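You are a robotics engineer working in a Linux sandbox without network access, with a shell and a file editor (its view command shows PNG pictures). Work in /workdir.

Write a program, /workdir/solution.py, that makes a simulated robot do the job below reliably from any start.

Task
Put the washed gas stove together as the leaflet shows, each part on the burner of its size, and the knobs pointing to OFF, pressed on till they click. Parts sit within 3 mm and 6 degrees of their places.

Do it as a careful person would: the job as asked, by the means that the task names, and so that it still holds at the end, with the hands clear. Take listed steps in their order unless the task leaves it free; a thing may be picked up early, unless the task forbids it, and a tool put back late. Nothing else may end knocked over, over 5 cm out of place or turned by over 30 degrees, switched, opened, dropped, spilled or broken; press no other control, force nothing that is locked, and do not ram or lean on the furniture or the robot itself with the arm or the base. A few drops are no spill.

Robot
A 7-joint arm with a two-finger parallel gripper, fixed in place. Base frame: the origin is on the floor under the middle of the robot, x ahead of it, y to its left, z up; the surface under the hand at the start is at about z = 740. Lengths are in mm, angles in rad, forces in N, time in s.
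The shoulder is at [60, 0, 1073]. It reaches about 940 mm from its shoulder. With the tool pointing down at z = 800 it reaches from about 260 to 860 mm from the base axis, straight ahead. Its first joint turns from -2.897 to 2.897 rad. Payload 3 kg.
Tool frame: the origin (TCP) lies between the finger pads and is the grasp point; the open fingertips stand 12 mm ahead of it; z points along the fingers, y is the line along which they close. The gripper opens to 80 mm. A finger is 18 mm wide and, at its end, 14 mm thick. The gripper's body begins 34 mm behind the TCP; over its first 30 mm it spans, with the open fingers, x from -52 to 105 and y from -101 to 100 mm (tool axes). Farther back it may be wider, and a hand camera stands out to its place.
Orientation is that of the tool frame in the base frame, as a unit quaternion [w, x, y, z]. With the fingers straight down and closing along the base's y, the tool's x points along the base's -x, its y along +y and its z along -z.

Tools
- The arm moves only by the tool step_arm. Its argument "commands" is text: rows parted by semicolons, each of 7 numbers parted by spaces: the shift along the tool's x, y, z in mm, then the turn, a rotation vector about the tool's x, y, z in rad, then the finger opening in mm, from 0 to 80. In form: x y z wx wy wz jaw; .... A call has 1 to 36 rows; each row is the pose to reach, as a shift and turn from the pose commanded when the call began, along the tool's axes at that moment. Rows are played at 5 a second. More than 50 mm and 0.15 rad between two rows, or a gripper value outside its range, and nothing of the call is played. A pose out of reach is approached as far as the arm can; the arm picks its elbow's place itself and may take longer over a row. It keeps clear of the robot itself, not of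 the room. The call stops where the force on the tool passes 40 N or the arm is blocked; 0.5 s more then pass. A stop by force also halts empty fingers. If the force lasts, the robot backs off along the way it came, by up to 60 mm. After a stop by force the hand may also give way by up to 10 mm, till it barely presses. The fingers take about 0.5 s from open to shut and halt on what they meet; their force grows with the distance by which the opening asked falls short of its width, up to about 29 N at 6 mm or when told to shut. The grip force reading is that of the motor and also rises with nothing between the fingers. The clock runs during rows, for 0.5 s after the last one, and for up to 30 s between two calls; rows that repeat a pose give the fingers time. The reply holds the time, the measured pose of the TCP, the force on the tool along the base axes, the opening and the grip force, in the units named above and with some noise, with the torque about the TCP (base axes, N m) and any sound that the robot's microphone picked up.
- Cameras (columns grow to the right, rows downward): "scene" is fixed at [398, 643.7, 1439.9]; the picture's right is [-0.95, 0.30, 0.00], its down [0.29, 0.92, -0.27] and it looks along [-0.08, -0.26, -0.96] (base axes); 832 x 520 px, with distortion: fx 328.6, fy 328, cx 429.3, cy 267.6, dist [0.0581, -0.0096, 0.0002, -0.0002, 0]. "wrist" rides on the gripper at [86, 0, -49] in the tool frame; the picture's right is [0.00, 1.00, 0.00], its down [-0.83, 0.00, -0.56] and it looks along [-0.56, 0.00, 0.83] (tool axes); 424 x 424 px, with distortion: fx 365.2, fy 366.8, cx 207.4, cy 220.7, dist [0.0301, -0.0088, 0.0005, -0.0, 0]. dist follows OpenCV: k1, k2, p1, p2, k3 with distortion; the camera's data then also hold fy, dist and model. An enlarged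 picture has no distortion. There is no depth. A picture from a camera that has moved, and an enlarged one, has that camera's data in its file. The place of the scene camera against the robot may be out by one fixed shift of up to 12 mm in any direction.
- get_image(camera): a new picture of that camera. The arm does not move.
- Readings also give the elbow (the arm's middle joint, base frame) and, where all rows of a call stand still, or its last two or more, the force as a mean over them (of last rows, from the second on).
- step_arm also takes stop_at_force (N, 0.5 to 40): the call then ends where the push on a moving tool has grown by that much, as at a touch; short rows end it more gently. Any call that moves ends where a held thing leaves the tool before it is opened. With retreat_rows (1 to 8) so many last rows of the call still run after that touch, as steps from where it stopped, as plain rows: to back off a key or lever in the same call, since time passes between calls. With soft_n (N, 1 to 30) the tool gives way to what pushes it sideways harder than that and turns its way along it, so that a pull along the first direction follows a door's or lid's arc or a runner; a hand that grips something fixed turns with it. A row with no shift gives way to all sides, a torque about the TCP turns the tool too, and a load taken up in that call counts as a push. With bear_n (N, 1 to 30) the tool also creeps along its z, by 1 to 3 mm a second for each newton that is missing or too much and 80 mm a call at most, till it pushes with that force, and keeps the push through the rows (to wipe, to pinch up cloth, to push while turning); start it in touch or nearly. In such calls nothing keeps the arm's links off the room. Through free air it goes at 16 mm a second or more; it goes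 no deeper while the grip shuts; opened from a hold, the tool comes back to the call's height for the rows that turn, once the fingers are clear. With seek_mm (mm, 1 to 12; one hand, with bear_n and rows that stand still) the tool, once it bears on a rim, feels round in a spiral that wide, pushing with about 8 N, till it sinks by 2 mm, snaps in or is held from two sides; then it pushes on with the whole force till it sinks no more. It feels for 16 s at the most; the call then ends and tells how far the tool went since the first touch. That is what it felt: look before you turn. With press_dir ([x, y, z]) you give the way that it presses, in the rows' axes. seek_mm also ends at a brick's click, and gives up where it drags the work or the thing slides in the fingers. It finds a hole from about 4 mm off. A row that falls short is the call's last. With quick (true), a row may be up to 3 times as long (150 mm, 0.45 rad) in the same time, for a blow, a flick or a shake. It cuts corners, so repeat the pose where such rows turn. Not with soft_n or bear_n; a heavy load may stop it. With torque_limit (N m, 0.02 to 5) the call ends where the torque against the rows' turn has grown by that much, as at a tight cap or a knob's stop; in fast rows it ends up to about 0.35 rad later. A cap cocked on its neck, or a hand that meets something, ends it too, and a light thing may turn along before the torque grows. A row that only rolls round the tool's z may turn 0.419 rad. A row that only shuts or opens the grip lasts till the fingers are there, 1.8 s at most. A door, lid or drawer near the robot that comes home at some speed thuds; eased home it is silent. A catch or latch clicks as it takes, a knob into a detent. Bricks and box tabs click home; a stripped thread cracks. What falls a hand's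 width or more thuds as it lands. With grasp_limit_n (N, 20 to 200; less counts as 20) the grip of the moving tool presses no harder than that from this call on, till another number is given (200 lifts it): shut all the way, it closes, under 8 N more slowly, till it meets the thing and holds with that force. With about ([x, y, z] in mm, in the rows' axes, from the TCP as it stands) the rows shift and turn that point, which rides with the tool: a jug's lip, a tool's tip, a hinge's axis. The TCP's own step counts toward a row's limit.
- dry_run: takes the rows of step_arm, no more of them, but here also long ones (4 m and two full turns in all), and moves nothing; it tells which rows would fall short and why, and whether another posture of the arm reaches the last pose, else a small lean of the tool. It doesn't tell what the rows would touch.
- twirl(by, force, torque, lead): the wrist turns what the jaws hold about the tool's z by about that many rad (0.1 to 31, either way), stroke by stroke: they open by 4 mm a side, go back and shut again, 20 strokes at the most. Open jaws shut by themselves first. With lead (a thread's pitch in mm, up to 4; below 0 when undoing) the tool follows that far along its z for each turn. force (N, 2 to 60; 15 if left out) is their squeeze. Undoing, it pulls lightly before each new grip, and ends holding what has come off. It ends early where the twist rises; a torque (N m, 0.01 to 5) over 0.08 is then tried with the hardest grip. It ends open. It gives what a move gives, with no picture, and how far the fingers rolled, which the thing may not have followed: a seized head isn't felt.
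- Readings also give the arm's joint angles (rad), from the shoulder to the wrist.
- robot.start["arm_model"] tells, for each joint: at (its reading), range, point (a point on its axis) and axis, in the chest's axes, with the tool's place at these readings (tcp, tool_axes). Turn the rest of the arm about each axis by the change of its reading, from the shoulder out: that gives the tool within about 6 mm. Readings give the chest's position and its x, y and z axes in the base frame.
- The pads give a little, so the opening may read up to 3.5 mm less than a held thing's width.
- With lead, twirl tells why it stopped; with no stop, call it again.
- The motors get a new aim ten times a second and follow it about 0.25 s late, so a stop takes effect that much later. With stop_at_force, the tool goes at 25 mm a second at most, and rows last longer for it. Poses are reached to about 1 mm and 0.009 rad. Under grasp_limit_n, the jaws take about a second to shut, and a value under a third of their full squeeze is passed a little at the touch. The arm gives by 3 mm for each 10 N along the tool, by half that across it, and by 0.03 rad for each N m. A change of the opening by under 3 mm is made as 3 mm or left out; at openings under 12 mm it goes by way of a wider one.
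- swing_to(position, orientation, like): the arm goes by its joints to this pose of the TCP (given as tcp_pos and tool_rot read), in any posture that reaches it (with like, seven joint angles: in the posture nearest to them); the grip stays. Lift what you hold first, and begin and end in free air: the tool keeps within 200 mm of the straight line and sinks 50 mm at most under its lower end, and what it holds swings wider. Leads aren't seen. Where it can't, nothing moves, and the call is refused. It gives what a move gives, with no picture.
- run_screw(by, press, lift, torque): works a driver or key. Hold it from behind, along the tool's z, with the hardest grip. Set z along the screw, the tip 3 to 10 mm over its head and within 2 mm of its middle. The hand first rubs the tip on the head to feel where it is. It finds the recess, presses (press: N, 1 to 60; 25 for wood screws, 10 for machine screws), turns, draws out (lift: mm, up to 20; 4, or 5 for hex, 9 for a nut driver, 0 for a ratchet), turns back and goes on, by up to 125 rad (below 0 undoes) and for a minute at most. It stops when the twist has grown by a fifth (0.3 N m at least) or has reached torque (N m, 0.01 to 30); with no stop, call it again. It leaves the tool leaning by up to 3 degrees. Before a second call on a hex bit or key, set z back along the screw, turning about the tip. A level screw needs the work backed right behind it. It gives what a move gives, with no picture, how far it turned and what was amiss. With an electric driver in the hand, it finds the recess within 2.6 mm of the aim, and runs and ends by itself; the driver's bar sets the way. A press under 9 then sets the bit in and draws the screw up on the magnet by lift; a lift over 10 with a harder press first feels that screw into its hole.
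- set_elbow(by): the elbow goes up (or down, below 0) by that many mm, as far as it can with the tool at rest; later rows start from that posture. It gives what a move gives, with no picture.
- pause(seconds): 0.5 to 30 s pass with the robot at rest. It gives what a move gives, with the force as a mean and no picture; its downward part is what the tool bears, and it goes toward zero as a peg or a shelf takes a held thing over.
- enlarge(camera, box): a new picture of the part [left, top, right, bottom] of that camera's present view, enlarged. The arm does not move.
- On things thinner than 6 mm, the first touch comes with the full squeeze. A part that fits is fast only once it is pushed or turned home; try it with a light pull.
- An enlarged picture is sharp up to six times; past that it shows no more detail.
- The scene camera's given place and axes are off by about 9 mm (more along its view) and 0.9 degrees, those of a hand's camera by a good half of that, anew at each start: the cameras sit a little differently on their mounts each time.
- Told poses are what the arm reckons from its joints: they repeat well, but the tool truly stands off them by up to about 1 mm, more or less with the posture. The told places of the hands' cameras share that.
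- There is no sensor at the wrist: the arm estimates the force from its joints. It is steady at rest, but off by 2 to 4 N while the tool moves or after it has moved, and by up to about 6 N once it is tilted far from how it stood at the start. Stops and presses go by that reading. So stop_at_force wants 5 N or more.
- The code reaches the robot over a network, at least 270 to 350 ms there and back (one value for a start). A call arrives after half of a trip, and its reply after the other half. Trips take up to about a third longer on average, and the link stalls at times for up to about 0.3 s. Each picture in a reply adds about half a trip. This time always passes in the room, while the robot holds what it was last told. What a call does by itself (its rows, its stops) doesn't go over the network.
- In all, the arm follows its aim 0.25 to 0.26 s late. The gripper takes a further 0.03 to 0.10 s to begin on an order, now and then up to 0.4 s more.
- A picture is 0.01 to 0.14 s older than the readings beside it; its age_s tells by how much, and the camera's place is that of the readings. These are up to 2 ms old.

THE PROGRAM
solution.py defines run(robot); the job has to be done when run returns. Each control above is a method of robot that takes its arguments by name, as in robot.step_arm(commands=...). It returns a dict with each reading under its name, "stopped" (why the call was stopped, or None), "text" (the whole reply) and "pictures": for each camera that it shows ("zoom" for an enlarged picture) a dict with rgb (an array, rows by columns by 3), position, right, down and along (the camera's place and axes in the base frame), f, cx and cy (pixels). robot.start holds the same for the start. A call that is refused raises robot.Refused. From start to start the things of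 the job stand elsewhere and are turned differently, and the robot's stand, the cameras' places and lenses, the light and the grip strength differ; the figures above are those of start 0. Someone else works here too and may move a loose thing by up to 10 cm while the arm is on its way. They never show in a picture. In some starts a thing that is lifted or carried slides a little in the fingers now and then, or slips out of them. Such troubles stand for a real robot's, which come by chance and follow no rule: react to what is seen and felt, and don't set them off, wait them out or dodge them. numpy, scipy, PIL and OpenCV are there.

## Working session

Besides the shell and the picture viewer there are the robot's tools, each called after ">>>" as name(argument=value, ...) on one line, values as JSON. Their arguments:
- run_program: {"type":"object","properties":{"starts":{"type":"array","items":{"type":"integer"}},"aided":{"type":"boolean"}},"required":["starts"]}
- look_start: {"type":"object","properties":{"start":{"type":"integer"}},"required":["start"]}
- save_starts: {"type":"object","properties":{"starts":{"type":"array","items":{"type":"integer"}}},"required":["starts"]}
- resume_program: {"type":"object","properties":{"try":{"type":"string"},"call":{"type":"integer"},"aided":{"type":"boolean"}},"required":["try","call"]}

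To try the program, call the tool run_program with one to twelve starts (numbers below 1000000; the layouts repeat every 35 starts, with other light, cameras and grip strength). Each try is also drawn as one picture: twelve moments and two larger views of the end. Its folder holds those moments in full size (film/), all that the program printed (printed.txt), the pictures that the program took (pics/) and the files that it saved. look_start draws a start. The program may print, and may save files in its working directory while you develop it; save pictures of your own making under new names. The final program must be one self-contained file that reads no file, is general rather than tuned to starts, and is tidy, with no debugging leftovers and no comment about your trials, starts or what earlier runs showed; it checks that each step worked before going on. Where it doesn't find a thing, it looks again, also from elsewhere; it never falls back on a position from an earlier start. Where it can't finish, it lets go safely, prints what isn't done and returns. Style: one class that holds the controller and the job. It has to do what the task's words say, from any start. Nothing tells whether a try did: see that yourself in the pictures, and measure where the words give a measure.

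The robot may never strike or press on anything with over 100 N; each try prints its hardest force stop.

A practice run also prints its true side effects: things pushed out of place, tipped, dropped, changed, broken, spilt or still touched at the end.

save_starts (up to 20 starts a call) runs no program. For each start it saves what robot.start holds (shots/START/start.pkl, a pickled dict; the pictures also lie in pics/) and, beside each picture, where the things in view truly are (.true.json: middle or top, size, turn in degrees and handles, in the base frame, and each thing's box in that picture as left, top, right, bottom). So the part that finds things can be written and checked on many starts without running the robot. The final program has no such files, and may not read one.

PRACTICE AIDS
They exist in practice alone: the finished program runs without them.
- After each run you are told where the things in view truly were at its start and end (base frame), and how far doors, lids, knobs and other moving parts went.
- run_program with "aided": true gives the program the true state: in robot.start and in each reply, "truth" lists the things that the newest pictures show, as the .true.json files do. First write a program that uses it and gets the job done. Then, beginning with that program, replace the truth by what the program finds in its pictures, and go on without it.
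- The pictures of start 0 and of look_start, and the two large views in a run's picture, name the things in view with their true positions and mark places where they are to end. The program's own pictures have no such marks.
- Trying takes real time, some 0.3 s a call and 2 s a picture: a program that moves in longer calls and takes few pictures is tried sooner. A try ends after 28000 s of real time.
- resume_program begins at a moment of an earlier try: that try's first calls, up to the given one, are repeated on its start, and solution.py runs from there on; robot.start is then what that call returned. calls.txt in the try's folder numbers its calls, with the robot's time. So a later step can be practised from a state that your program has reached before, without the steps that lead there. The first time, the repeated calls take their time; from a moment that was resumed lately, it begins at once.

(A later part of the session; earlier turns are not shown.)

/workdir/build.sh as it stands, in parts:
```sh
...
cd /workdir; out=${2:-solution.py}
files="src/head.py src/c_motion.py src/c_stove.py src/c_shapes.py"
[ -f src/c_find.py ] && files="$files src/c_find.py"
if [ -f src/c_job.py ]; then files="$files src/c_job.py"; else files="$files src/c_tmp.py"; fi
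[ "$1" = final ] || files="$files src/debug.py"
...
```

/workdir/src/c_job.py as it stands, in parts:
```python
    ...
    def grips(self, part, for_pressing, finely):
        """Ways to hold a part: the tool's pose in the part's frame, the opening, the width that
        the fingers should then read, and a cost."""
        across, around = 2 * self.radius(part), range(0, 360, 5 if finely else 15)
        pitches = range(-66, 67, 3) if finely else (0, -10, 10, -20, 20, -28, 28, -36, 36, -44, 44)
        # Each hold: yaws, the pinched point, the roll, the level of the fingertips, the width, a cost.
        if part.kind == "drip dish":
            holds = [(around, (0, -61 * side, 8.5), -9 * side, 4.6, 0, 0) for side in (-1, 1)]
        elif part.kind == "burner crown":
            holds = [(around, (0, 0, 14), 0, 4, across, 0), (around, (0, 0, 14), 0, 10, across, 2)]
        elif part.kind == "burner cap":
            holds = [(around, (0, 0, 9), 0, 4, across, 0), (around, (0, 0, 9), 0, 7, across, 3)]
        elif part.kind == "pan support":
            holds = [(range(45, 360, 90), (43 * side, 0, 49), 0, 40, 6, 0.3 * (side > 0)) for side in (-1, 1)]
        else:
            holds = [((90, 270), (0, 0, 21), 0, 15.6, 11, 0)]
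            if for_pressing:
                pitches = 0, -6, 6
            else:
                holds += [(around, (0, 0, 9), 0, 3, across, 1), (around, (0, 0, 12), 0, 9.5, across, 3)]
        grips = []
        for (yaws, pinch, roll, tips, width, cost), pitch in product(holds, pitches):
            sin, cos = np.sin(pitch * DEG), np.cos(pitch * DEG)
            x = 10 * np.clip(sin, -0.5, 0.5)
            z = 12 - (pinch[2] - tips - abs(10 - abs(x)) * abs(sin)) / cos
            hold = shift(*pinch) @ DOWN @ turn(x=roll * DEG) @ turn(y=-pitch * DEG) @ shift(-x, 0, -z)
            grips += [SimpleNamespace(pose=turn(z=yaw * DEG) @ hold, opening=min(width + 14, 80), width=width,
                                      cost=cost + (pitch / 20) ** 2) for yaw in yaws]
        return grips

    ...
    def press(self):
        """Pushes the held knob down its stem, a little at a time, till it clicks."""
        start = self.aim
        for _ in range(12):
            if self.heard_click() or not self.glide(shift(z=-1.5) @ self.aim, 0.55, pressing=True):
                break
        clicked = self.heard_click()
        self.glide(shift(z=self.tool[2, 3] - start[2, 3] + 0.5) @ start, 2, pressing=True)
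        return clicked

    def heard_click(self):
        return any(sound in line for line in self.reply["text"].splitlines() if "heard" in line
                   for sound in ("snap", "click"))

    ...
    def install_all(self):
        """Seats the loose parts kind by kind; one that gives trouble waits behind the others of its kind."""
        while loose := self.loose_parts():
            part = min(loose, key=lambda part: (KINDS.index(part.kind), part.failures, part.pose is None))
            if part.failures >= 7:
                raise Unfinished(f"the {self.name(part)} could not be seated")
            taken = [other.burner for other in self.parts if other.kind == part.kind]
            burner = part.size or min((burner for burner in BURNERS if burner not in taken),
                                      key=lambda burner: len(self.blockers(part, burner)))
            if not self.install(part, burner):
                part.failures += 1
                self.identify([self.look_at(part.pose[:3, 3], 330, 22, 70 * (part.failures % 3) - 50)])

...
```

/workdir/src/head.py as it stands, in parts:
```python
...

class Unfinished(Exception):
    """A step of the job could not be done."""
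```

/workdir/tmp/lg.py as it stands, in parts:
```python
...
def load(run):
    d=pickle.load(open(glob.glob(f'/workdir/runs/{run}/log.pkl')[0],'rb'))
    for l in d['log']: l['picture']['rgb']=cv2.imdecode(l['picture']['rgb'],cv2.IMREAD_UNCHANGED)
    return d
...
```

```bash
cd /workdir && ls runs | tail -12; ls runs/022_start69; grep -n -i "stop" runs/022_start69/calls.txt | head -20; grep -n -i -B6 -A6 "FAIL\|stopped" runs/022_start69/diag.txt | cut -c1-220 | head -60; cat src/debug.py | head -120
```

```text
021_start25
021_start26
022_start46
022_start51
022_start62
022_start63
022_start64
022_start65
022_start66
022_start67
022_start68
022_start69
calls.txt
diag.txt
film
film.png
log.pkl
pics
printed.txt
solution.py
135-  misplacement [ 0.7 -0.7  0.1  0.4]
136-  SEATED vs truth [-0.4  0.1 -0.4] tilt 0.0/0 dyaw 0.6
137-== knob small [349. 143. -59.] call 261
138-  plan c0.5 lean 6->6 w11 yaw 174->-3
139-  locate pic 90 q 0.93 moved [-0.4 -0.7 -0.7] vs truth [-0.9 -0.3 -0.8] tilt 0.2/0 dyaw 0.5
140-  still pic 91 True q 0.93 
141:   ! 267 grip take ['stopped in row 1: the force on the tool passed its limit at 40 N (the readings are from after the stop); the commanded pose is now the measured one'] [792. 261. 776.]
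142-  load pic 92 True w 11.2 q 0.98/0.98 off [ 0.2  0.8 -0.1] [-0.4  0.2  0.2] vs truth [-0.9 -1.2 -0.8] tilt 0.3/0 dyaw 0.5
143-  load pic 93 True w 11.2 q 0.97/0.97 off [ 0.4  0.2 -0. ] [-0.4  0.3  0.2] vs truth [ 0.2  0.7 -0.9] tilt 0.3/0 dyaw -0.3
144-    put err [0.1 0.3 3.7] entry [0.1 0.2] F [-0.7, -0.2, 0.0] w 11.2
145-   ! 280 glide glide ['heard: snap'] [354. 320. 837.]
146-    press err [0.4 0.  7.6] F [-5.4, -5.4, 22.0] w 11.2
147-  locate pic 94 q 0.89 moved [ 0.2  0.4 -0.8] vs truth [ 0.2  0.5 -1.2] tilt 0.1/0 dyaw -0.3


# ---- development wrapper
import pickle, time, traceback, sys
np.set_printoptions(suppress=True, precision=2, linewidth=200)
class Spy:
    def __init__(s, robot):
        s.r = robot; s.start = robot.start; s.Refused = robot.Refused; s.truth = robot.start.get('truth'); s.calls = 0; s.t = 0
    def __getattr__(s, name):
        f = getattr(s.r, name)
        def g(**kw):
            o = f(**kw); s.calls += 1; s.t = o.get('t', s.t)
            if o.get('truth') is not None and name in ('get_image', 'enlarge'): s.truth = o['truth']
            ex = [l[:170] for l in o['text'].split('\n')[7:] if not l.startswith(('joint', 'elbow', 'chest', 'stops so', 'gripper_force', 'width')) and 'changed by as much' not in l] if name == 'step_arm' else []
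            if ex: print('   !', s.calls, sys._getframe(2).f_code.co_name, sys._getframe(3).f_code.co_name, ex, np.round(o['tcp_pos']))
            return o
        return g
class Debug(StoveAssembler):
    def __init__(s, robot):
        s.log = []; s.moves = []; s.qs = []; s.summary = []; s.events = []; s.tries = 0
        StoveAssembler.__init__(s, Spy(robot))
    def note(s, reply):
        StoveAssembler.note(s, reply)
        s.moves.append((s.robot.calls, s.tool.copy(), reply['joint angles'], reply['elbow'], reply['ft_force'], reply['width'], reply['stopped'], getattr(s, 'aim', None)))
    def view_of(s, picture):
        v = StoveAssembler.view_of(s, picture)
        p = dict(picture); p['rgb'] = cv2.imencode('.png', picture['rgb'])[1]
        f = sys._getframe(1); tags = []
        while f is not None and f.f_code.co_name not in ('run', 'assemble'): tags.append(f.f_code.co_name); f = f.f_back
        v.index = len(s.log)
        s.log.append(dict(tag='<'.join(tags[1:]), picture=p, truth=s.robot.truth, width=s.width, tool=s.tool.copy(), call=s.robot.calls, stove=s.stove, error=s.camera_error.copy(), mount=s.mount, leaflet=s.leaflet,
                          parts=[dict(vars(q), tried=list(q.tried)) for q in s.parts], held=None if s.held is None else [q is s.held for q in s.parts].index(True)))
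        return v
    def adjust(s, sightings):
        e = StoveAssembler.adjust(s, sightings); s.last_adjust = (len(sightings), sum(len(q.marks) for q in sightings), round(e, 3)); return e
    def calibrate(s):
        StoveAssembler.calibrate(s)
        print('calibrated', s.last_adjust, s.camera_error * [1, 1, 1, 1000, 1000, 1000], 'stove', s.stove[:3, 3], round(np.degrees(np.arctan2(s.stove[1, 0], s.stove[0, 0])), 2), 'pics', len(s.log))
    def tr(s, part, pose):
        if not s.robot.truth: return ''
        half = {'drip dish': 6, 'burner crown': 10, 'burner cap': 7.5, 'pan support': 27, 'knob': 13.5}[part.kind]
        c = apply(pose, [0, 0, half]); T = [t for t in s.robot.truth if t['name'].endswith(s.name(part))]
        if not T: return 'truth none'
        t = min(T, key=lambda t: np.linalg.norm(c - t['centre'])); dy = np.degrees(np.arctan2(pose[1, 0] - pose[0, 1], pose[0, 0] + pose[1, 1])) - t['yaw']
        dy = {'knob': (dy + 180) % 360 - 180, 'pan support': (dy + 45) % 90 - 45}.get(part.kind, 0)
        return f"vs truth {(c - t['centre']).round(1)} tilt {np.degrees(np.arccos(min(1, pose[2, 2]))):.1f}/{t['tilt']} dyaw {dy:.1f}"
    def local(s, pose): return apply(np.linalg.inv(s.stove), pose[:3, 3]).round()
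    def survey(s):
        StoveAssembler.survey(s)
        print('leaflet', s.local(s.leaflet), round(np.degrees(difference(s.stove, s.leaflet)[5])), s.leaflet_half_width, 'missing', [s.name(p) for p in s.parts if p.pose is None])
    def install(s, part, burner):
        print('==', s.name(part), burner, None if part.pose is None else s.local(part.pose), 'call', s.robot.calls)
        ok = StoveAssembler.install(s, part, burner)
        if not ok: s.events.append('FAIL ' + s.name(part))
        return ok
    def set_aside(s, part):
        print('-- aside', s.local(part.pose)); s.events.append('aside'); return StoveAssembler.set_aside(s, part)
    def look_for(s, part, near):
        print('  LOOKFOR', s.name(part), 'pic', len(s.log)); s.events.append('lookfor ' + s.name(part)); StoveAssembler.look_for(s, part, near); print('  found', s.local(part.pose), s.tr(part, part.pose))
    def plan(s, part, goals, for_pressing=False):
        plan = StoveAssembler.plan(s, part, goals, for_pressing)
        if sys._getframe(1).f_code.co_name == 'approach':
            if plan is None: print('  plan NONE')
            else:
                T = part.pose @ plan.grip.pose; G = plan.goal @ plan.grip.pose; az = lambda T: np.arctan2(T[1, 3], T[0, 3] - 60)
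                print(f'  plan c{plan.cost:.1f} lean {np.degrees(np.arccos(min(1, -T[2, 2]))):.0f}->{np.degrees(np.arccos(min(1, -G[2, 2]))):.0f} w{plan.grip.width:.0f} yaw {np.degrees(s.heading(T)[0] - az(T)):.0f}->{np.degrees(s.heading(G)[0] - az(G)):.0f}')
        return plan
    def locate(s, part, guess, views, fresh=False):
        pose, q = StoveAssembler.locate(s, part, guess, views, fresh); s.last_q = q
        if not fresh: print(f'  locate pic {views[-1].index} q {q:.2f} moved', (pose - guess)[:3, 3].round(1), s.tr(part, pose))
        return pose, q
    def fit(s, *a, **k):
        r = StoveAssembler.fit(s, *a, **k); s.qs.append(r[1]); return r
    def still_there(s, part):
        s.qs = []; ok = StoveAssembler.still_there(s, part); print(f'  still pic {len(s.log) - 1} {ok} q {s.qs[0]:.2f}', '' if ok else s.tr(part, part.pose))
        if not ok: s.events.append('moved ' + s.name(part))
        return ok
    def make_room(s, part, goals):
        print('  MAKEROOM'); s.events.append('room ' + s.name(part)); StoveAssembler.make_room(s, part, goals)
    def check_load(s):
        part = s.held; s.qs = []; w = s.width; n = len(s.log)
        ok = StoveAssembler.check_load(s); plan = s.hold
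        d = difference(np.linalg.inv(plan.grip.pose), part.in_hand); d[:3] = part.in_hand[:3, 3] - np.linalg.inv(plan.grip.pose)[:3, 3]
        print(f'  load pic {n} {ok} w {w} q {s.qs[0] if s.qs else -1:.2f}/{max(s.qs[:37], default=-1):.2f} off', d[:3].round(1), np.degrees(d[3:]).round(1), s.tr(part, s.tool @ part.in_hand) if ok else '')
        return ok
    def glide(s, goal, step=30.0, **o):
        ok = StoveAssembler.glide(s, goal, step, **o); who = sys._getframe(1).f_code.co_name
        if who == '<genexpr>' and not ok or who == 'press' and (s.heard_click() or not ok): print('   ', who, 'err', (s.tool - goal)[:3, 3].round(1), 'F', s.reply['ft_force'], 'w', s.width)
        return ok
    def lower(s, goal, engagement):
        h = StoveAssembler.lower(s, goal, engagement); T = goal @ np.linalg.inv(s.held.in_hand)
        print('    put err', (s.tool - T)[:3, 3].round(1) + [0, 0, 3], 'entry', (s.moves[-2][1] - T)[:2, 3].round(1), 'F', s.reply['ft_force'], 'w', s.width)
        if h > 4: s.events.append('catch ' + s.name(s.held))
        return h
    def untwist(s, cloud, ground):
        q = s.reply['joint angles']; c = s.robot.calls; T = s.tool; StoveAssembler.untwist(s, cloud, ground)
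        if s.robot.calls > c: print('  untwist', c, s.robot.calls - c, np.array(q[:3]), '->', np.array(s.reply['joint angles'][:3]), (s.tool - T)[:3, 3].round())
    def is_seated(s, part, burner, view, allowed):
        ok = StoveAssembler.is_seated(s, part, burner, view, allowed)
        print('  SEATED' if ok else '  NOT SEATED', s.tr(part, s.seat(part, burner)))
        if not ok: s.events.append('not seated ' + s.name(part))
        return ok
    def misplacement(s, part, pose, goal):
        m = StoveAssembler.misplacement(part, pose, goal); print('  misplacement', np.round(m, 1)); return m
def run(robot):
    t0 = time.process_time(); d = Debug(robot); out = sys.stdout; sys.stdout = open('diag.txt', 'w'); err = ''
    try: d.run()
    except Exception: err = traceback.format_exc(); print(err)
    finally:
        sys.stdout.close(); sys.stdout = out; print(err[-300:], open('diag.txt').read().splitlines()[-1][:200], ', '.join('%s x%d' % kv for kv in __import__('collections').Counter(d.events).items()).replace('burner ', '').replace('drip ', '').replace(' x1,', ','))
        pickle.dump(dict(log=d.log, moves=d.moves, stove=d.stove, error=d.camera_error), open('log.pkl', 'wb'))
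        print('calls', d.robot.calls, 'pics', len(d.log), 'sim', d.robot.t, 'cpu', round(time.process_time() - t0))
```

```bash
cd /workdir && for s in 63 46; do echo == $s; grep -n -B10 -A8 "FAIL" runs/022_start$s/diag.txt | cut -c1-200 | head -50; done
```

```text
== 63
== 46
```

```bash
cd /workdir && for s in 63 46; do echo == $s; grep -n -A400 "^== knob" runs/022_start$s/diag.txt | cut -c1-180 | head -64; done
```

```text
== 63
124:== knob large [316. 146. -58.] call 227
125-  plan c0.6 lean 6->6 w11 yaw -78->-39
126-  locate pic 82 q 0.97 moved [-0.2 -0.4 -0.8] vs truth [ 0.5 -0.7 -0.1] tilt 0.1/0 dyaw -0.5
127-  still pic 83 True q 0.93 
128-  load pic 84 True w 11.0 q 0.96/0.96 off [-0.5  0.3  0.7] [0.1 0.  0. ] vs truth [ 0.3 -0.9  0. ] tilt 0.1/0 dyaw -0.5
129-  load pic 85 True w 11.0 q 0.95/0.95 off [-0.5 -0.4  0.5] [ 0.1  0.1 -0. ] vs truth [ 1.3  0.  -0.2] tilt 0.3/0 dyaw 0.0
130-    put err [ 0.  -0.2  4. ] entry [-0.2 -0.1] F [1.9, 0.7, -0.6] w 11.0
131-   ! 245 glide glide ['heard: snap'] [366. 250. 838.]
132-    press err [0.  0.2 6.3] F [-3.6, -3.3, 18.0] w 11.0
133-  locate pic 86 q 0.92 moved [ 0.6  0.3 -0.7] vs truth [ 0.8 -0.1 -1.1] tilt 0.1/0 dyaw -0.2
134-  misplacement [ 0.6 -0.7  0.1  0.2]
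135-  SEATED vs truth [ 0.3 -0.4 -0.4] tilt 0.0/0 dyaw 0.0
136:== knob small [-325.   95.  -58.] call 249
137-  plan c1.4 lean 6->6 w11 yaw 44->-15
138-  locate pic 87 q 0.94 moved [-0.   0.5 -0.8] vs truth [ 0.3  0.5 -0.4] tilt 0.3/0 dyaw -0.6
139-  still pic 88 True q 0.94 
140-  load pic 89 True w 11.0 q 0.99/0.99 off [ 0.2 -0.2  0.2] [-0.  -0.1  0.2] vs truth [ 0.4  0.4 -0.4] tilt 0.2/0 dyaw 0.4
141-  load pic 90 True w 11.0 q 0.94/0.94 off [-0.2 -0.2 -0.2] [-0.  -0.1  0.2] vs truth [ 1.4  0.3 -0.1] tilt 0.2/0 dyaw 0.1
142-    put err [0.  0.1 4.1] entry [ 0.8 -0.1] F [2.2, -1.0, -0.6] w 11.0
143-   ! 265 glide glide ['heard: snap'] [366.  80. 837.]
144-    press err [ 0.2 -0.3  4.7] F [-3.5, -1.4, 16.3] w 11.0
145-  locate pic 91 q 0.90 moved [ 0.3  0.1 -0.8] vs truth [ 0.7 -0.3 -1.1] tilt 0.1/0 dyaw -0.2
146-  misplacement [ 0.3 -0.8  0.1  0.2]
147-  SEATED vs truth [ 0.3 -0.4 -0.4] tilt 0.0/0 dyaw 0.0
148:== knob medium [501. 165. -58.] call 269
149--- aside [501. 165. -58.]
150-  plan c2.0 lean 9->10 w36 yaw -0->152
151-  locate pic 92 q 0.90 moved [ 0.1 -0.1 -0.4] vs truth [ 0.8 -0.6  0.4] tilt 0.1/0 dyaw -1.6
152-  still pic 93 True q 0.86 
153-  load pic 94 True w 36.8 q 1.00/1.00 off [ 0.2 -0.1  0.2] [0.2 0.1 0.1] vs truth [ 1.  -1.2  0.3] tilt 0.0/0 dyaw -1.6
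154-  load pic 95 True w 36.8 q 0.99/0.99 off [0.6 0.  0.6] [0.1 0.1 0.1] vs truth [-0.7 -0.1 -0.9] tilt 0.2/0 dyaw -1.7
155-    put err [ 0.4 -0.3  2.5] entry [-0.6 -0.2] F [1.2, -0.1, -0.2] w 36.8
156-  plan c3.5 lean 6->6 w11 yaw -102->16
157-  locate pic 96 q 0.94 moved [ 1.1 -0.6 -0.5] vs truth [ 0.  -0.4 -0.4] tilt 0.1/0 dyaw -0.5
158-  still pic 97 True q 0.93 
159-    <genexpr> err [0.1 0.1 0.6] F [2.9, 0.0, -1.1] w 24.8
160-    <genexpr> err [0.1 0.1 0.5] F [3.0, 0.1, -1.5] w 24.8
161-  untwist 292 3 [-0.34 -0.35  0.86] -> [ 0.36 -0.26  0.09] [-1.  0.  2.]
162:== knob medium [ -84. -119.   -0.] call 297
163-  plan c4.8 lean 6->6 w11 yaw -98->16
164-  locate pic 99 q 0.96 moved [ 0.1 -0.8 -0.4] vs truth [ 0.6 -0.9 -0.2] tilt 0.2/0 dyaw 0.7
165-  still pic 100 True q 0.93 
166-  load pic 101 True w 11.0 q 0.93/0.93 off [0.5 0.  0.1] [-0.1  0.2  0.3] vs truth [ 0.7 -1.  -0.4] tilt 0.2/0 dyaw 0.8
167-  load pic 102 True w 11.0 q 0.94/0.94 off [ 0.5 -0.3 -0. ] [-0.1  0.2  0.3] vs truth [ 0.6 -0.8 -0.4] tilt 0.0/0 dyaw -0.0
168-    put err [0.4 0.  3.9] entry [-0.1  0.3] F [1.5, 0.7, -0.6] w 11.0
169-   ! 313 glide glide ['heard: snap'] [367. -90. 837.]
170-    press err [-0.3 -0.3  4.6] F [-2.4, 1.6, 13.2] w 11.0
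171-  locate pic 103 q 0.93 moved [ 0.3  0.2 -0.6] vs truth [ 0.7 -0.2 -1. ] tilt 0.1/0 dyaw -0.1
172-  misplacement [ 0.4 -0.6  0.1  0.2]
173-  SEATED vs truth [ 0.4 -0.4 -0.4] tilt 0.0/0 dyaw 0.0
174-  locate pic 104 q 0.91 moved [ 0.9 -0.  -0.4] vs truth [ 0.1 -0.4 -0.2] tilt 0.1/0 dyaw 0.0
175-  misplacement [ 0.9 -0.4  0.1  0. ]
176-  SEATED vs truth [-0.7 -0.3  0.1] tilt 0.0/0 dyaw 0.0
177-  locate pic 104 q 0.85 moved [ 1.3 -0.3 -0.5] vs truth [0.6 0.4 0.1] tilt 0.1/0 dyaw 0.0
178-  misplacement [ 1.3 -0.5  0.1  0. ]
179-  SEATED vs truth [-0.7  0.7  0.6] tilt 0.0/0 dyaw 0.0
180-  locate pic 104 q 0.81 moved [ 0.8 -0.1 -0.5] vs truth [ 0.9 -0.4 -0.3] tilt 0.3/0 dyaw 0.6
181-  misplacement [ 0.8 -0.5  0.3  0.6]
182-  SEATED vs truth [ 0.3 -0.3  0.1] tilt 0.0/0 dyaw 0.0
183-  locate pic 104 q 0.95 moved [ 0.1  0.3 -0.4] vs truth [ 0.3 -0.  -0.8] tilt 0.1/0 dyaw 0.4
184-  misplacement [ 0.3 -0.4  0.1  0.3]
185-  SEATED vs truth [ 0.3 -0.4 -0.4] tilt 0.0/0 dyaw 0.0
186-  locate pic 105 q 0.91 moved [ 1.9 -0.2 -0.2] vs truth [ 1.3 -0.5 -0.1] tilt 0.1/0 dyaw 0.0
187-  misplacement [ 1.9 -0.2  0.1  0. ]
== 46
138:== knob large [389. 177. -59.] call 256
139--- aside [389. 177. -59.]
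140-  plan c5.3 lean 12->36 w36 yaw 41->109
141-  locate pic 92 q 0.86 moved [-0.   2.3 -1.6] vs truth [ 0.7  1.7 -1.2] tilt 23.4/24 dyaw -0.3
142-  still pic 93 True q 0.69 
143-  load pic 94 True w 33.9 q 0.85/0.85 off [-0.9  0.5 -0.7] [0.  0.1 0.1] vs truth [ 1.   2.3 -0.7] tilt 23.4/24 dyaw -0.3
144-  load pic 95 True w 33.9 q 0.77/0.77 off [-0.7  0.5 -0.6] [0.  0.1 0.1] vs truth [-1.3  1.7  0.8] tilt 0.2/1 dyaw -2.2
145-    put err [-0.4 -0.5  3.2] entry [0.  0.3] F [-0.3, 2.1, 2.2] w 33.9
146-  plan c2.6 lean 0->0 w11 yaw 123->-21
147-  locate pic 96 q 0.95 moved [ 1.5 -1.3 -1.5] vs truth [ 0.1  1.1 -0.6] tilt 0.2/0 dyaw -0.6
148-  still pic 97 True q 0.93 
149-  load pic 98 True w 10.8 q 0.98/0.98 off [-0.3 -0.1  0.3] [ 0.1 -0.2 -0.3] vs truth [-0.6  0.2 -0. ] tilt 0.3/0 dyaw -0.6
150-  load pic 99 True w 10.8 q 0.94/0.94 off [-0.3 -0.1  0.4] [ 0.1 -0.2 -0.3] vs truth [ 0.5  0.8 -0.6] tilt 0.3/0 dyaw -0.1
151-    put err [ 0.3 -0.1  3.8] entry [0.  0.2] F [1.4, -0.8, 0.9] w 10.8
152-   ! 287 glide glide ['heard: snap'] [224. 365. 837.]
153-    press err [0.1 0.  6.2] F [-0.2, -4.0, 19.1] w 10.8
154-  locate pic 100 q 0.92 moved [ 0.4  0.5 -1. ] vs truth [ 0.8  0.6 -1.2] tilt 0.1/0 dyaw 0.0
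155-  misplacement [ 0.6 -1.   0.1  0. ]
156-  SEATED vs truth [ 0.4  0.1 -0.2] tilt 0.0/0 dyaw 0.0
157:== knob small [-317.  110.  -58.] call 291
158-  plan c5.5 lean 0->0 w11 yaw 198->4
159-  locate pic 101 q 0.94 moved [ 0.3 -1.1 -1.4] vs truth [ 0.5 -1.2 -0.4] tilt 0.1/0 dyaw 0.7
160-  still pic 102 True q 0.94 
161-  load pic 103 True w 10.8 q 0.95/0.95 off [-0.2  0.4  0.9] [ 0.3 -0.1 -0.2] vs truth [ 0.7 -0.6 -0.7] tilt 0.1/0 dyaw -0.3
162-  untwist 300 1 [0.65 0.9  0.68] -> [0.97 0.76 0.29] [-0.  0.  0.]
163-  load pic 104 True w 10.8 q 0.93/0.93 off [-0.6  0.1  0.4] [ 0.3 -0.1 -0.2] vs truth [ 0.6  1.5 -0.9] tilt 0.2/0 dyaw -0.2
164-    put err [0.2 0.5 3.7] entry [ 0.1 -0.3] F [1.8, -0.1, 1.2] w 10.8
165-   ! 311 glide glide ['heard: snap'] [344. 246. 836.]
166-    press err [0.2 0.2 6. ] F [-0.6, -6.3, 18.2] w 10.8
167-  locate pic 105 q 0.88 moved [ 0.6  0.5 -0.9] vs truth [ 0.2  0.4 -1.1] tilt 0.1/0 dyaw -0.2
168-  misplacement [ 0.8 -0.9  0.1  0.2]
169-  SEATED vs truth [-0.4 -0.1 -0.2] tilt 0.0/0 dyaw 0.0
170:== knob medium [480. 177. -60.] call 315
171--- aside [480. 177. -60.]
172-  plan c10.4 lean 26->51 w11 yaw 23->139
173-  locate pic 106 q 0.80 moved [-0.4 -0.3  1. ] vs truth [ 0.3 -0.   0.5] tilt 25.9/23 dyaw -2.1
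174-  still pic 107 True q 0.86 
175-  load pic 108 True w 11.2 q 0.78/0.79 off [ 0.  -0.2 -0.6] [ 0.2 -0.  -0.2] vs truth [0.4 0.1 1. ] tilt 25.7/23 dyaw -2.0
176-  load pic 109 True w 11.2 q 0.75/0.75 off [-0.3 -0.3 -1. ] [ 0.1 -0.  -0.2] vs truth [ 0.2 -0.3  1.3] tilt 0.1/3 dyaw -0.4
177-    put err [0.1 0.5 5.4] entry [-0.4  0.8] F [0.4, 0.6, 1.3] w 11.2
178-  plan c1.0 lean 6->6 w11 yaw -41->28
179-  locate pic 110 q 0.90 moved [ 1.3 -0.5 -5.8] vs truth [ 1.5 -0.2 -2.6] tilt 0.2/0 dyaw 0.2
180-  still pic 111 True q 0.92 
181-    <genexpr> err [ 0.1 -0.6  2.9] F [1.3, -0.3, 1.9] w 25.2
182-    <genexpr> err [ 0.6 -0.2  2.9] F [0.7, -1.6, 1.1] w 25.2
183:== knob medium [ 228. -119.   -1.] call 339
184-  plan c3.9 lean 6->6 w11 yaw -40->28
185-  locate pic 113 q 0.94 moved [ 0.4 -0.2 -0.9] vs truth [ 0.3 -0.4 -0.8] tilt 0.0/0 dyaw 0.7
186-  still pic 114 True q 0.93 
187-  load pic 115 True w 10.8 q 0.96/0.96 off [-0.9  0.5  0.4] [-0.3  0.   0.2] vs truth [ 0.8 -0.3 -0.7] tilt 0.2/0 dyaw 0.5
188-  load pic 116 True w 10.8 q 0.93/0.93 off [-0.6  0.4  0.6] [-0.3  0.   0.2] vs truth [ 0.3  0.6 -0.8] tilt 0.1/0 dyaw 0.7
189-    put err [0.4 0.5 3.1] entry [ 0.1 -0.3] F [1.8, -0.5, 0.9] w 10.8
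190-   ! 356 glide glide ['heard: snap'] [464. 125. 837.]
191-    press err [0.3 0.2 6.2] F [-1.9, -3.6, 17.8] w 10.8
192-  locate pic 117 q 0.87 moved [ 0.4  0.5 -1. ] vs truth [ 0.3  0.3 -1.3] tilt 0.1/0 dyaw -0.4
193-  misplacement [ 0.7 -1.   0.1  0.4]
194-  SEATED vs truth [-0.1 -0.2 -0.2] tilt 0.0/0 dyaw 0.0
195-  locate pic 118 q 0.82 moved [ 0.3 -0.2  0.2] vs truth [ 0.5 -0.1  0.5] tilt 0.1/0 dyaw 0.0
196-  misplacement [0.3 0.2 0.1 0. ]
197-  SEATED vs truth [0.2 0.1 0.3] tilt 0.0/0 dyaw 0.0
198-  locate pic 118 q 0.87 moved [ 0.6 -0.6 -0.8] vs truth [ 0.8  0.4 -0. ] tilt 0.2/0 dyaw 0.0
199-  misplacement [ 0.8 -0.8  0.2  0. ]
200-  SEATED vs truth [0.2 1.1 0.8] tilt 0.0/0 dyaw 0.0
201-  locate pic 118 q 0.78 moved [-0.4  0.8 -1.1] vs truth [-0.2  0.8 -0.9] tilt 0.2/0 dyaw 0.2
```

```bash
cd /workdir && grep -l "passed its limit" runs/0[12]*/diag.txt | while read f; do echo $f; grep -B3 -A1 "passed its limit" $f | cut -c1-175; done | tail -70; sed -n 262,270p runs/022_start69/calls.txt | cut -c1-250
```

```text
runs/018_start5/diag.txt
  load pic 88 True w 11.2 q 0.97/0.97 off [0.1 0.2 0.2] [0.  0.1 0.1] vs truth [-0.8 -0.2 -0.5] tilt 0.2/1 dyaw -0.2
    put err [ 0.7  0.1 14.2] F [-0.9  1.3  1.2] w 11.2
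  load pic 89 True w 11.2 q 0.97/0.97 off [-0.1  0.   0.2] [0.1 0.1 0.1] vs truth [-0.8 -0.7  0.2] tilt 0.2/1 dyaw 0.3
   ! 247 glide glide ['stopped in row 7: the force on the tool passed its limit at 40 N (the readings are from after the stop); the commanded pose is now the measured one'] [2
    put err [-0.4 -0.  14.3] F [-1.4  3.3  2.3] w 11.2
runs/020_start4/diag.txt
  locate pic 82 q 0.80 moved [-0.1 -0.3  0.5] vs truth [-0.6 -0.5  0.8] tilt 0.5/0 dyaw -0.1
  still pic 83 True q 0.75 
  load pic 84 True w 6.8 q 0.71/0.72 off [-0.1  0.3 -1. ] [0.7 0.9 0.2] vs truth [-0.1 -0.3  1.7] tilt 1.5/0 dyaw 0.0
   ! 231 travel carry ['stopped in row 33: the force on the tool passed its limit at 41 N (the readings are from after the stop); the commanded pose is now the measured one'] 
  load pic 85 True w 6.8 q 0.74/0.74 off [-1.5  0.7 -3.4] [ 1.5  1.3 -0.1] vs truth [ 0.  -0.5  1. ] tilt 1.0/0 dyaw -0.3
   ! 233 travel carry ['stopped in row 11: the force on the tool passed its limit at 56 N (the readings are from after the stop); the commanded pose is now the measured one'] 
  load pic 86 True w 7.1 q 0.75/0.75 off [-2.2  1.3 -5.5] [ 2.   1.9 -0.2] vs truth [ 0.6 -0.1  1.1] tilt 1.0/0 dyaw 0.2
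runs/021_start22/diag.txt
  untwist 255 3 [ 0.11  0.46 -1.03] -> [-0.76  0.19 -0.13] [ 0. -0. 30.]
  locate pic 92 q 0.97 moved [-0.1 -0.5 -0.8] vs truth [ 0.3 -1.3 -0.2] tilt 0.2/0 dyaw 0.3
  still pic 93 True q 0.96 
   ! 264 grip take ['stopped in row 1: the force on the tool passed its limit at 40 N (the readings are from after the stop); the commanded pose is now the measured one'] [ 37
  load pic 94 True w 11.2 q 0.97/0.97 off [-0.5 -0.2 -0.3] [ 0.  -0.   0.1] vs truth [ 0.6 -1.6 -0.4] tilt 0.2/0 dyaw 0.3
runs/022_start69/diag.txt
  plan c0.5 lean 6->6 w11 yaw 174->-3
  locate pic 90 q 0.93 moved [-0.4 -0.7 -0.7] vs truth [-0.9 -0.3 -0.8] tilt 0.2/0 dyaw 0.5
  still pic 91 True q 0.93 
   ! 267 grip take ['stopped in row 1: the force on the tool passed its limit at 40 N (the readings are from after the stop); the commanded pose is now the measured one'] [792
  load pic 92 True w 11.2 q 0.98/0.98 off [ 0.2  0.8 -0.1] [-0.4  0.2  0.2] vs truth [-0.9 -1.2 -0.8] tilt 0.3/0 dyaw 0.5
262 699.3 s step_arm
263 699.6 s get_image
264 702.0 s step_arm
265 702.3 s get_image
266 708.6 s step_arm
267 709.7 s step_arm
268 713.2 s step_arm
269 713.4 s get_image
270 721.7 s step_arm
```

```bash
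cd /workdir && cat > solution.py <<'E'
def run(robot):
    s = robot.start
    print(s['tcp_pos'], s['ft_force'], s['width'])
    def go(c, **k):
        r = robot.step_arm(commands=c, **k); print(c[:30], r['tcp_pos'], r['ft_force'], r['width'], r['gripper_force'], r['stopped']); return r
    go(';'.join(['0 0 0 0 0 0 0'] * 5))
    raise SystemExit
E
python - <<'E'
import pickle, numpy as np
np.set_printoptions(suppress=True, precision=2, linewidth=200)
for run, c in (('022_start69', 267), ('021_start22', 264)):
    L = pickle.load(open(f'/workdir/runs/{run}/log.pkl', 'rb'))
    for m in L['moves']:
        if c - 3 <= m[0] <= c + 1: print(m[0], m[1][:3, 3], m[1][:3,2], m[4], m[5], m[6] and m[6][:30], None if m[7] is None else m[7][:3, 3])
E
```

```text
264 [789.4 260.6 800.3] [ 0.1   0.03 -0.99] [-0.3, 0.4, 0.5] 25.2 None [785.52 260.19 844.  ]
266 [792.1 261.3 775.5] [ 0.1   0.03 -0.99] [0.3, 0.8, 2.2] 25.2 None [789.66 260.8  800.98]
267 [792.  261.  775.6] [ 0.09  0.03 -0.99] [-0.5, 0.3, 1.2] 11.2 stopped in row 1: the force on [792.3  261.6  775.34]
268 [792.2 261.4 812.1] [ 0.09  0.03 -1.  ] [0.5, -0.5, -2.5] 11.2 None [792.  261.  775.6]
261 [ 373.9 -397.4  860. ] [ 0.07 -0.07 -0.99] [-0.3, 0.1, 2.0] 25.2 None [ 371.3  -393.89  904.36]
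263 [ 376.7 -399.   833.9] [ 0.07 -0.07 -0.99] [0.0, 0.9, 1.9] 25.2 None [ 374.51 -397.54  859.79]
264 [ 376.7 -398.9  834. ] [ 0.07 -0.07 -0.99] [-0.7, 1.0, 1.9] 11.2 stopped in row 1: the force on [ 376.56 -399.36  833.88]
265 [ 376.7 -398.3  871.3] [ 0.07 -0.07 -0.99] [-0.7, 1.4, -0.1] 11.2 None [ 376.7 -398.9  834. ]
```

>>> resume_program(try="022_start69", call=266, aided=true)

```text
start 69: the program ran to its end; ended at 710 s after 1 calls; force stops 1, the hardest at 40 N; side effects: cook knob1 is still touched; picture: runs/023_start69/film.png
truly, at the start (base frame, mm): gas stove middle [427.0, 392.0, 782.0], turned -45.0 degrees; large drip dish middle [839.0, 52.0, 754.0], turned -45.0 degrees; large burner crown middle [223.0, 760.0, 758.0], turned -45.0 degrees; large burner cap middle [732.0, 117.0, 755.0], turned -45.0 degrees; pan support middle [-21.0, 700.0, 775.0], turned -45.0 degrees; small drip dish middle [730.0, -58.0, 754.0], turned -45.0 degrees; small burner crown middle [32.0, 583.0, 758.0], turned -45.0 degrees; small burner cap middle [703.0, 229.0, 755.0], turned 125.0 degrees; pan support middle [156.0, 643.0, 775.0], turned -30.0 degrees; medium drip dish middle [597.0, 71.0, 754.0], turned -140.0 degrees; medium burner crown middle [76.0, 504.0, 758.0], turned -113.0 degrees; medium burner cap middle [658.0, 177.0, 755.0], turned -45.0 degrees; pan support middle [99.0, 820.0, 775.0], turned -15.0 degrees; stove knob middle [279.0, 697.0, 761.0], turned -45.0 degrees; stove knob middle [793.0, 262.0, 761.0], turned 105.0 degrees; stove knob middle [833.0, 215.0, 761.0], turned -39.0 degrees
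truly, at the end (base frame, mm): gas stove middle [427.0, 392.0, 782.0], turned -45.0 degrees; large drip dish middle [327.0, 532.0, 812.0], turned -115.0 degrees; pan support middle [446.0, 411.0, 833.0], turned -135.0 degrees; small drip dish middle [446.0, 411.0, 812.0], turned 9.0 degrees; small burner crown middle [445.0, 410.0, 826.0], turned -106.0 degrees; small burner cap middle [445.0, 411.0, 837.0], turned 80.0 degrees; pan support middle [565.0, 289.0, 833.0], turned -135.0 degrees; medium drip dish middle [565.0, 290.0, 812.0], turned -150.0 degrees; medium burner crown middle [565.0, 290.0, 826.0], turned -128.0 degrees; medium burner cap middle [566.0, 290.0, 837.0], turned -76.0 degrees; pan support middle [326.0, 532.0, 833.0], turned 45.0 degrees; stove knob middle [793.0, 261.0, 761.0], turned 106.0 degrees; stove knob middle [234.0, 440.0, 823.0], turned -46.0 degrees; drip dish board middle [742.0, 85.0, 744.0], turned -45.0 degrees; stove leaflet middle [667.0, 621.0, 873.0], turned -52.0 degrees
[792.2, 261.5, 775.3] [0.3, 0.8, 2.2] 25.2
0 0 0 0 0 0 0;0 0 0 0 0 0 0;0  [792.1, 261.2, 775.4] [-0.5, 0.3, 1.2] 11.2 29.0 stopped in row 1: the force on the tool passed its limit at 40 N (the readings are from after the stop); the commanded pose is now the measured one
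```

```bash
cd /workdir && cat solution.py && ls runs | tail -3 && cat > solution.py <<'E'
def run(robot):
    s = robot.start
    def go(c, **k):
        r = robot.step_arm(commands=c, **k); print(c[:30], r['tcp_pos'], r['ft_force'], r['width'], r['gripper_force'], r['stopped']); return r
    go(';'.join(['0 0 -0.8 0 0 0 25'] * 2))
    go(';'.join(['0 0 0 0 0 0 0'] * 5))
E
```

```text
def run(robot):
    s = robot.start
    print(s['tcp_pos'], s['ft_force'], s['width'])
    def go(c, **k):
        r = robot.step_arm(commands=c, **k); print(c[:30], r['tcp_pos'], r['ft_force'], r['width'], r['gripper_force'], r['stopped']); return r
    go(';'.join(['0 0 0 0 0 0 0'] * 5))
    raise SystemExit
022_start68
022_start69
023_start69
```

>>> resume_program(try="022_start69", call=266, aided=true)

```text
start 69: the program ran to its end; ended at 712 s after 2 calls; force stops 0; side effects: cook knob1 is still touched; picture: runs/024_start69/film.png
truly, at the start (base frame, mm): gas stove middle [427.0, 392.0, 782.0], turned -45.0 degrees; large drip dish middle [839.0, 52.0, 754.0], turned -45.0 degrees; large burner crown middle [223.0, 760.0, 758.0], turned -45.0 degrees; large burner cap middle [732.0, 117.0, 755.0], turned -45.0 degrees; pan support middle [-21.0, 700.0, 775.0], turned -45.0 degrees; small drip dish middle [730.0, -58.0, 754.0], turned -45.0 degrees; small burner crown middle [32.0, 583.0, 758.0], turned -45.0 degrees; small burner cap middle [703.0, 229.0, 755.0], turned 125.0 degrees; pan support middle [156.0, 643.0, 775.0], turned -30.0 degrees; medium drip dish middle [597.0, 71.0, 754.0], turned -140.0 degrees; medium burner crown middle [76.0, 504.0, 758.0], turned -113.0 degrees; medium burner cap middle [658.0, 177.0, 755.0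], turned -45.0 degrees; pan support middle [99.0, 820.0, 775.0], turned -15.0 degrees; stove knob middle [279.0, 697.0, 761.0], turned -45.0 degrees; stove knob middle [793.0, 262.0, 761.0], turned 105.0 degrees; stove knob middle [833.0, 215.0, 761.0], turned -39.0 degrees
truly, at the end (base frame, mm): gas stove middle [427.0, 392.0, 782.0], turned -45.0 degrees; large drip dish middle [327.0, 532.0, 812.0], turned -115.0 degrees; pan support middle [446.0, 411.0, 833.0], turned -135.0 degrees; small drip dish middle [446.0, 411.0, 812.0], turned 9.0 degrees; small burner crown middle [445.0, 410.0, 826.0], turned -106.0 degrees; small burner cap middle [445.0, 411.0, 837.0], turned 80.0 degrees; pan support middle [565.0, 289.0, 833.0], turned -135.0 degrees; medium drip dish middle [565.0, 290.0, 812.0], turned -150.0 degrees; medium burner crown middle [565.0, 290.0, 826.0], turned -128.0 degrees; medium burner cap middle [566.0, 290.0, 837.0], turned -76.0 degrees; pan support middle [326.0, 532.0, 833.0], turned 45.0 degrees; stove knob middle [793.0, 262.0, 762.0], turned 106.0 degrees; stove knob middle [234.0, 440.0, 823.0], turned -46.0 degrees; drip dish board middle [742.0, 85.0, 744.0], turned -45.0 degrees; stove leaflet middle [667.0, 621.0, 873.0], turned -52.0 degrees
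0 0 -0.8 0 0 0 25;0 0 -0.8 0 0 [792.1, 261.4, 775.3] [-0.4, 0.6, 1.2] 25.2 0.1 None
0 0 0 0 0 0 0;0 0 0 0 0 0 0;0  [792.1, 261.9, 775.4] [-0.8, 0.6, 0.1] 11.2 28.9 None
```

```bash
cd /workdir && python - <<'E'
import sys, re
sys.path.insert(0, 'tmp')
def rep(f, a, b):
    s = open(f).read(); assert s.count(a) == 1, (f, a, s.count(a)); open(f, 'w').write(s.replace(a, b))
import glob
def where(a): return [f for f in ('src/head.py','src/c_motion.py','src/c_stove.py','src/c_shapes.py','src/c_find.py','src/c_job.py') if a in open(f).read()]
a = "holds = [((90, 270), (0, 0, 21), 0, 15.6, 11, 0)]"
rep(where(a)[0], a, "holds = [((90, 270), (0, 0, 21), 0, 16.5, 11, 0)]")
a = "for _ in range(12):\n            if self.heard_click()"
rep(where(a)[0], a, "for _ in range(13):\n            if self.heard_click()")
a = 'class Unfinished(Exception):\n    """A step of the job could not be done."""\n\n\n'
rep(where(a)[0], a, '')
for f in where('Unfinished'):
    s = open(f).read(); open(f, 'w').write(s.replace('Unfinished', 'RuntimeError'))
s = open('src/c_find.py').read()
if not s.startswith('\n'): open('src/c_find.py', 'w').write('\n' + s)
E
./build.sh final && python -c "import solution" && awk 'length>120' solution.py | wc -l; grep -n -i "truth\|open(\|debug\|start [0-9]\|print" solution.py; grep -n -B2 "# -----" solution.py | grep -c '^[0-9]*-$'; grep -c "# -----" solution.py; python -m pyflakes solution.py 2>&1 | head -3; python - <<'E'
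import ast, re
src = open('/workdir/solution.py').read(); t = ast.parse(src)
for n in ast.walk(t):
    if isinstance(n, ast.FunctionDef):
        if len(re.findall(r'\b' + n.name + r'\b', src)) < 2: print('unused def', n.name)
        used = {m.id for m in ast.walk(n) if isinstance(m, ast.Name) and isinstance(m.ctx, ast.Load)}
        for a in n.args.args:
            if a.arg not in used: print('unused arg', n.name, a.arg)
        for m in ast.walk(n):
            if isinstance(m, ast.Name) and isinstance(m.ctx, ast.Store) and m.id not in used and m.id != '_': print('unused var', n.name, m.id)
for n in t.body:
    if isinstance(n, ast.Assign):
        for m in ast.walk(n.targets[0]):
            if isinstance(m, ast.Name) and len(re.findall(r'\b' + m.id + r'\b', src)) < 2: print('unused const', m.id)
E
rm -rf __pycache__; cp solution.py tmp/final_v1.py
```

```text
0
1166:        footprint = np.vstack([circle(share * self.radius(part), 0, np.arange(25)) for share in (0.3, 0.7, 1.0)])
1168:                if self.height_at(heights, apply(spot, footprint)).max() < spot[2, 3] + 1
1272:        """Does the job, ends with the hand empty and clear, and prints what is left undone."""
1277:                print(f"Stopped: {reason}")
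1280:        print(f"Not done: {', '.join(undone)}" if undone else "The stove is put together.")
10
10
python3.13: No module named pyflakes
unused def __init__
```

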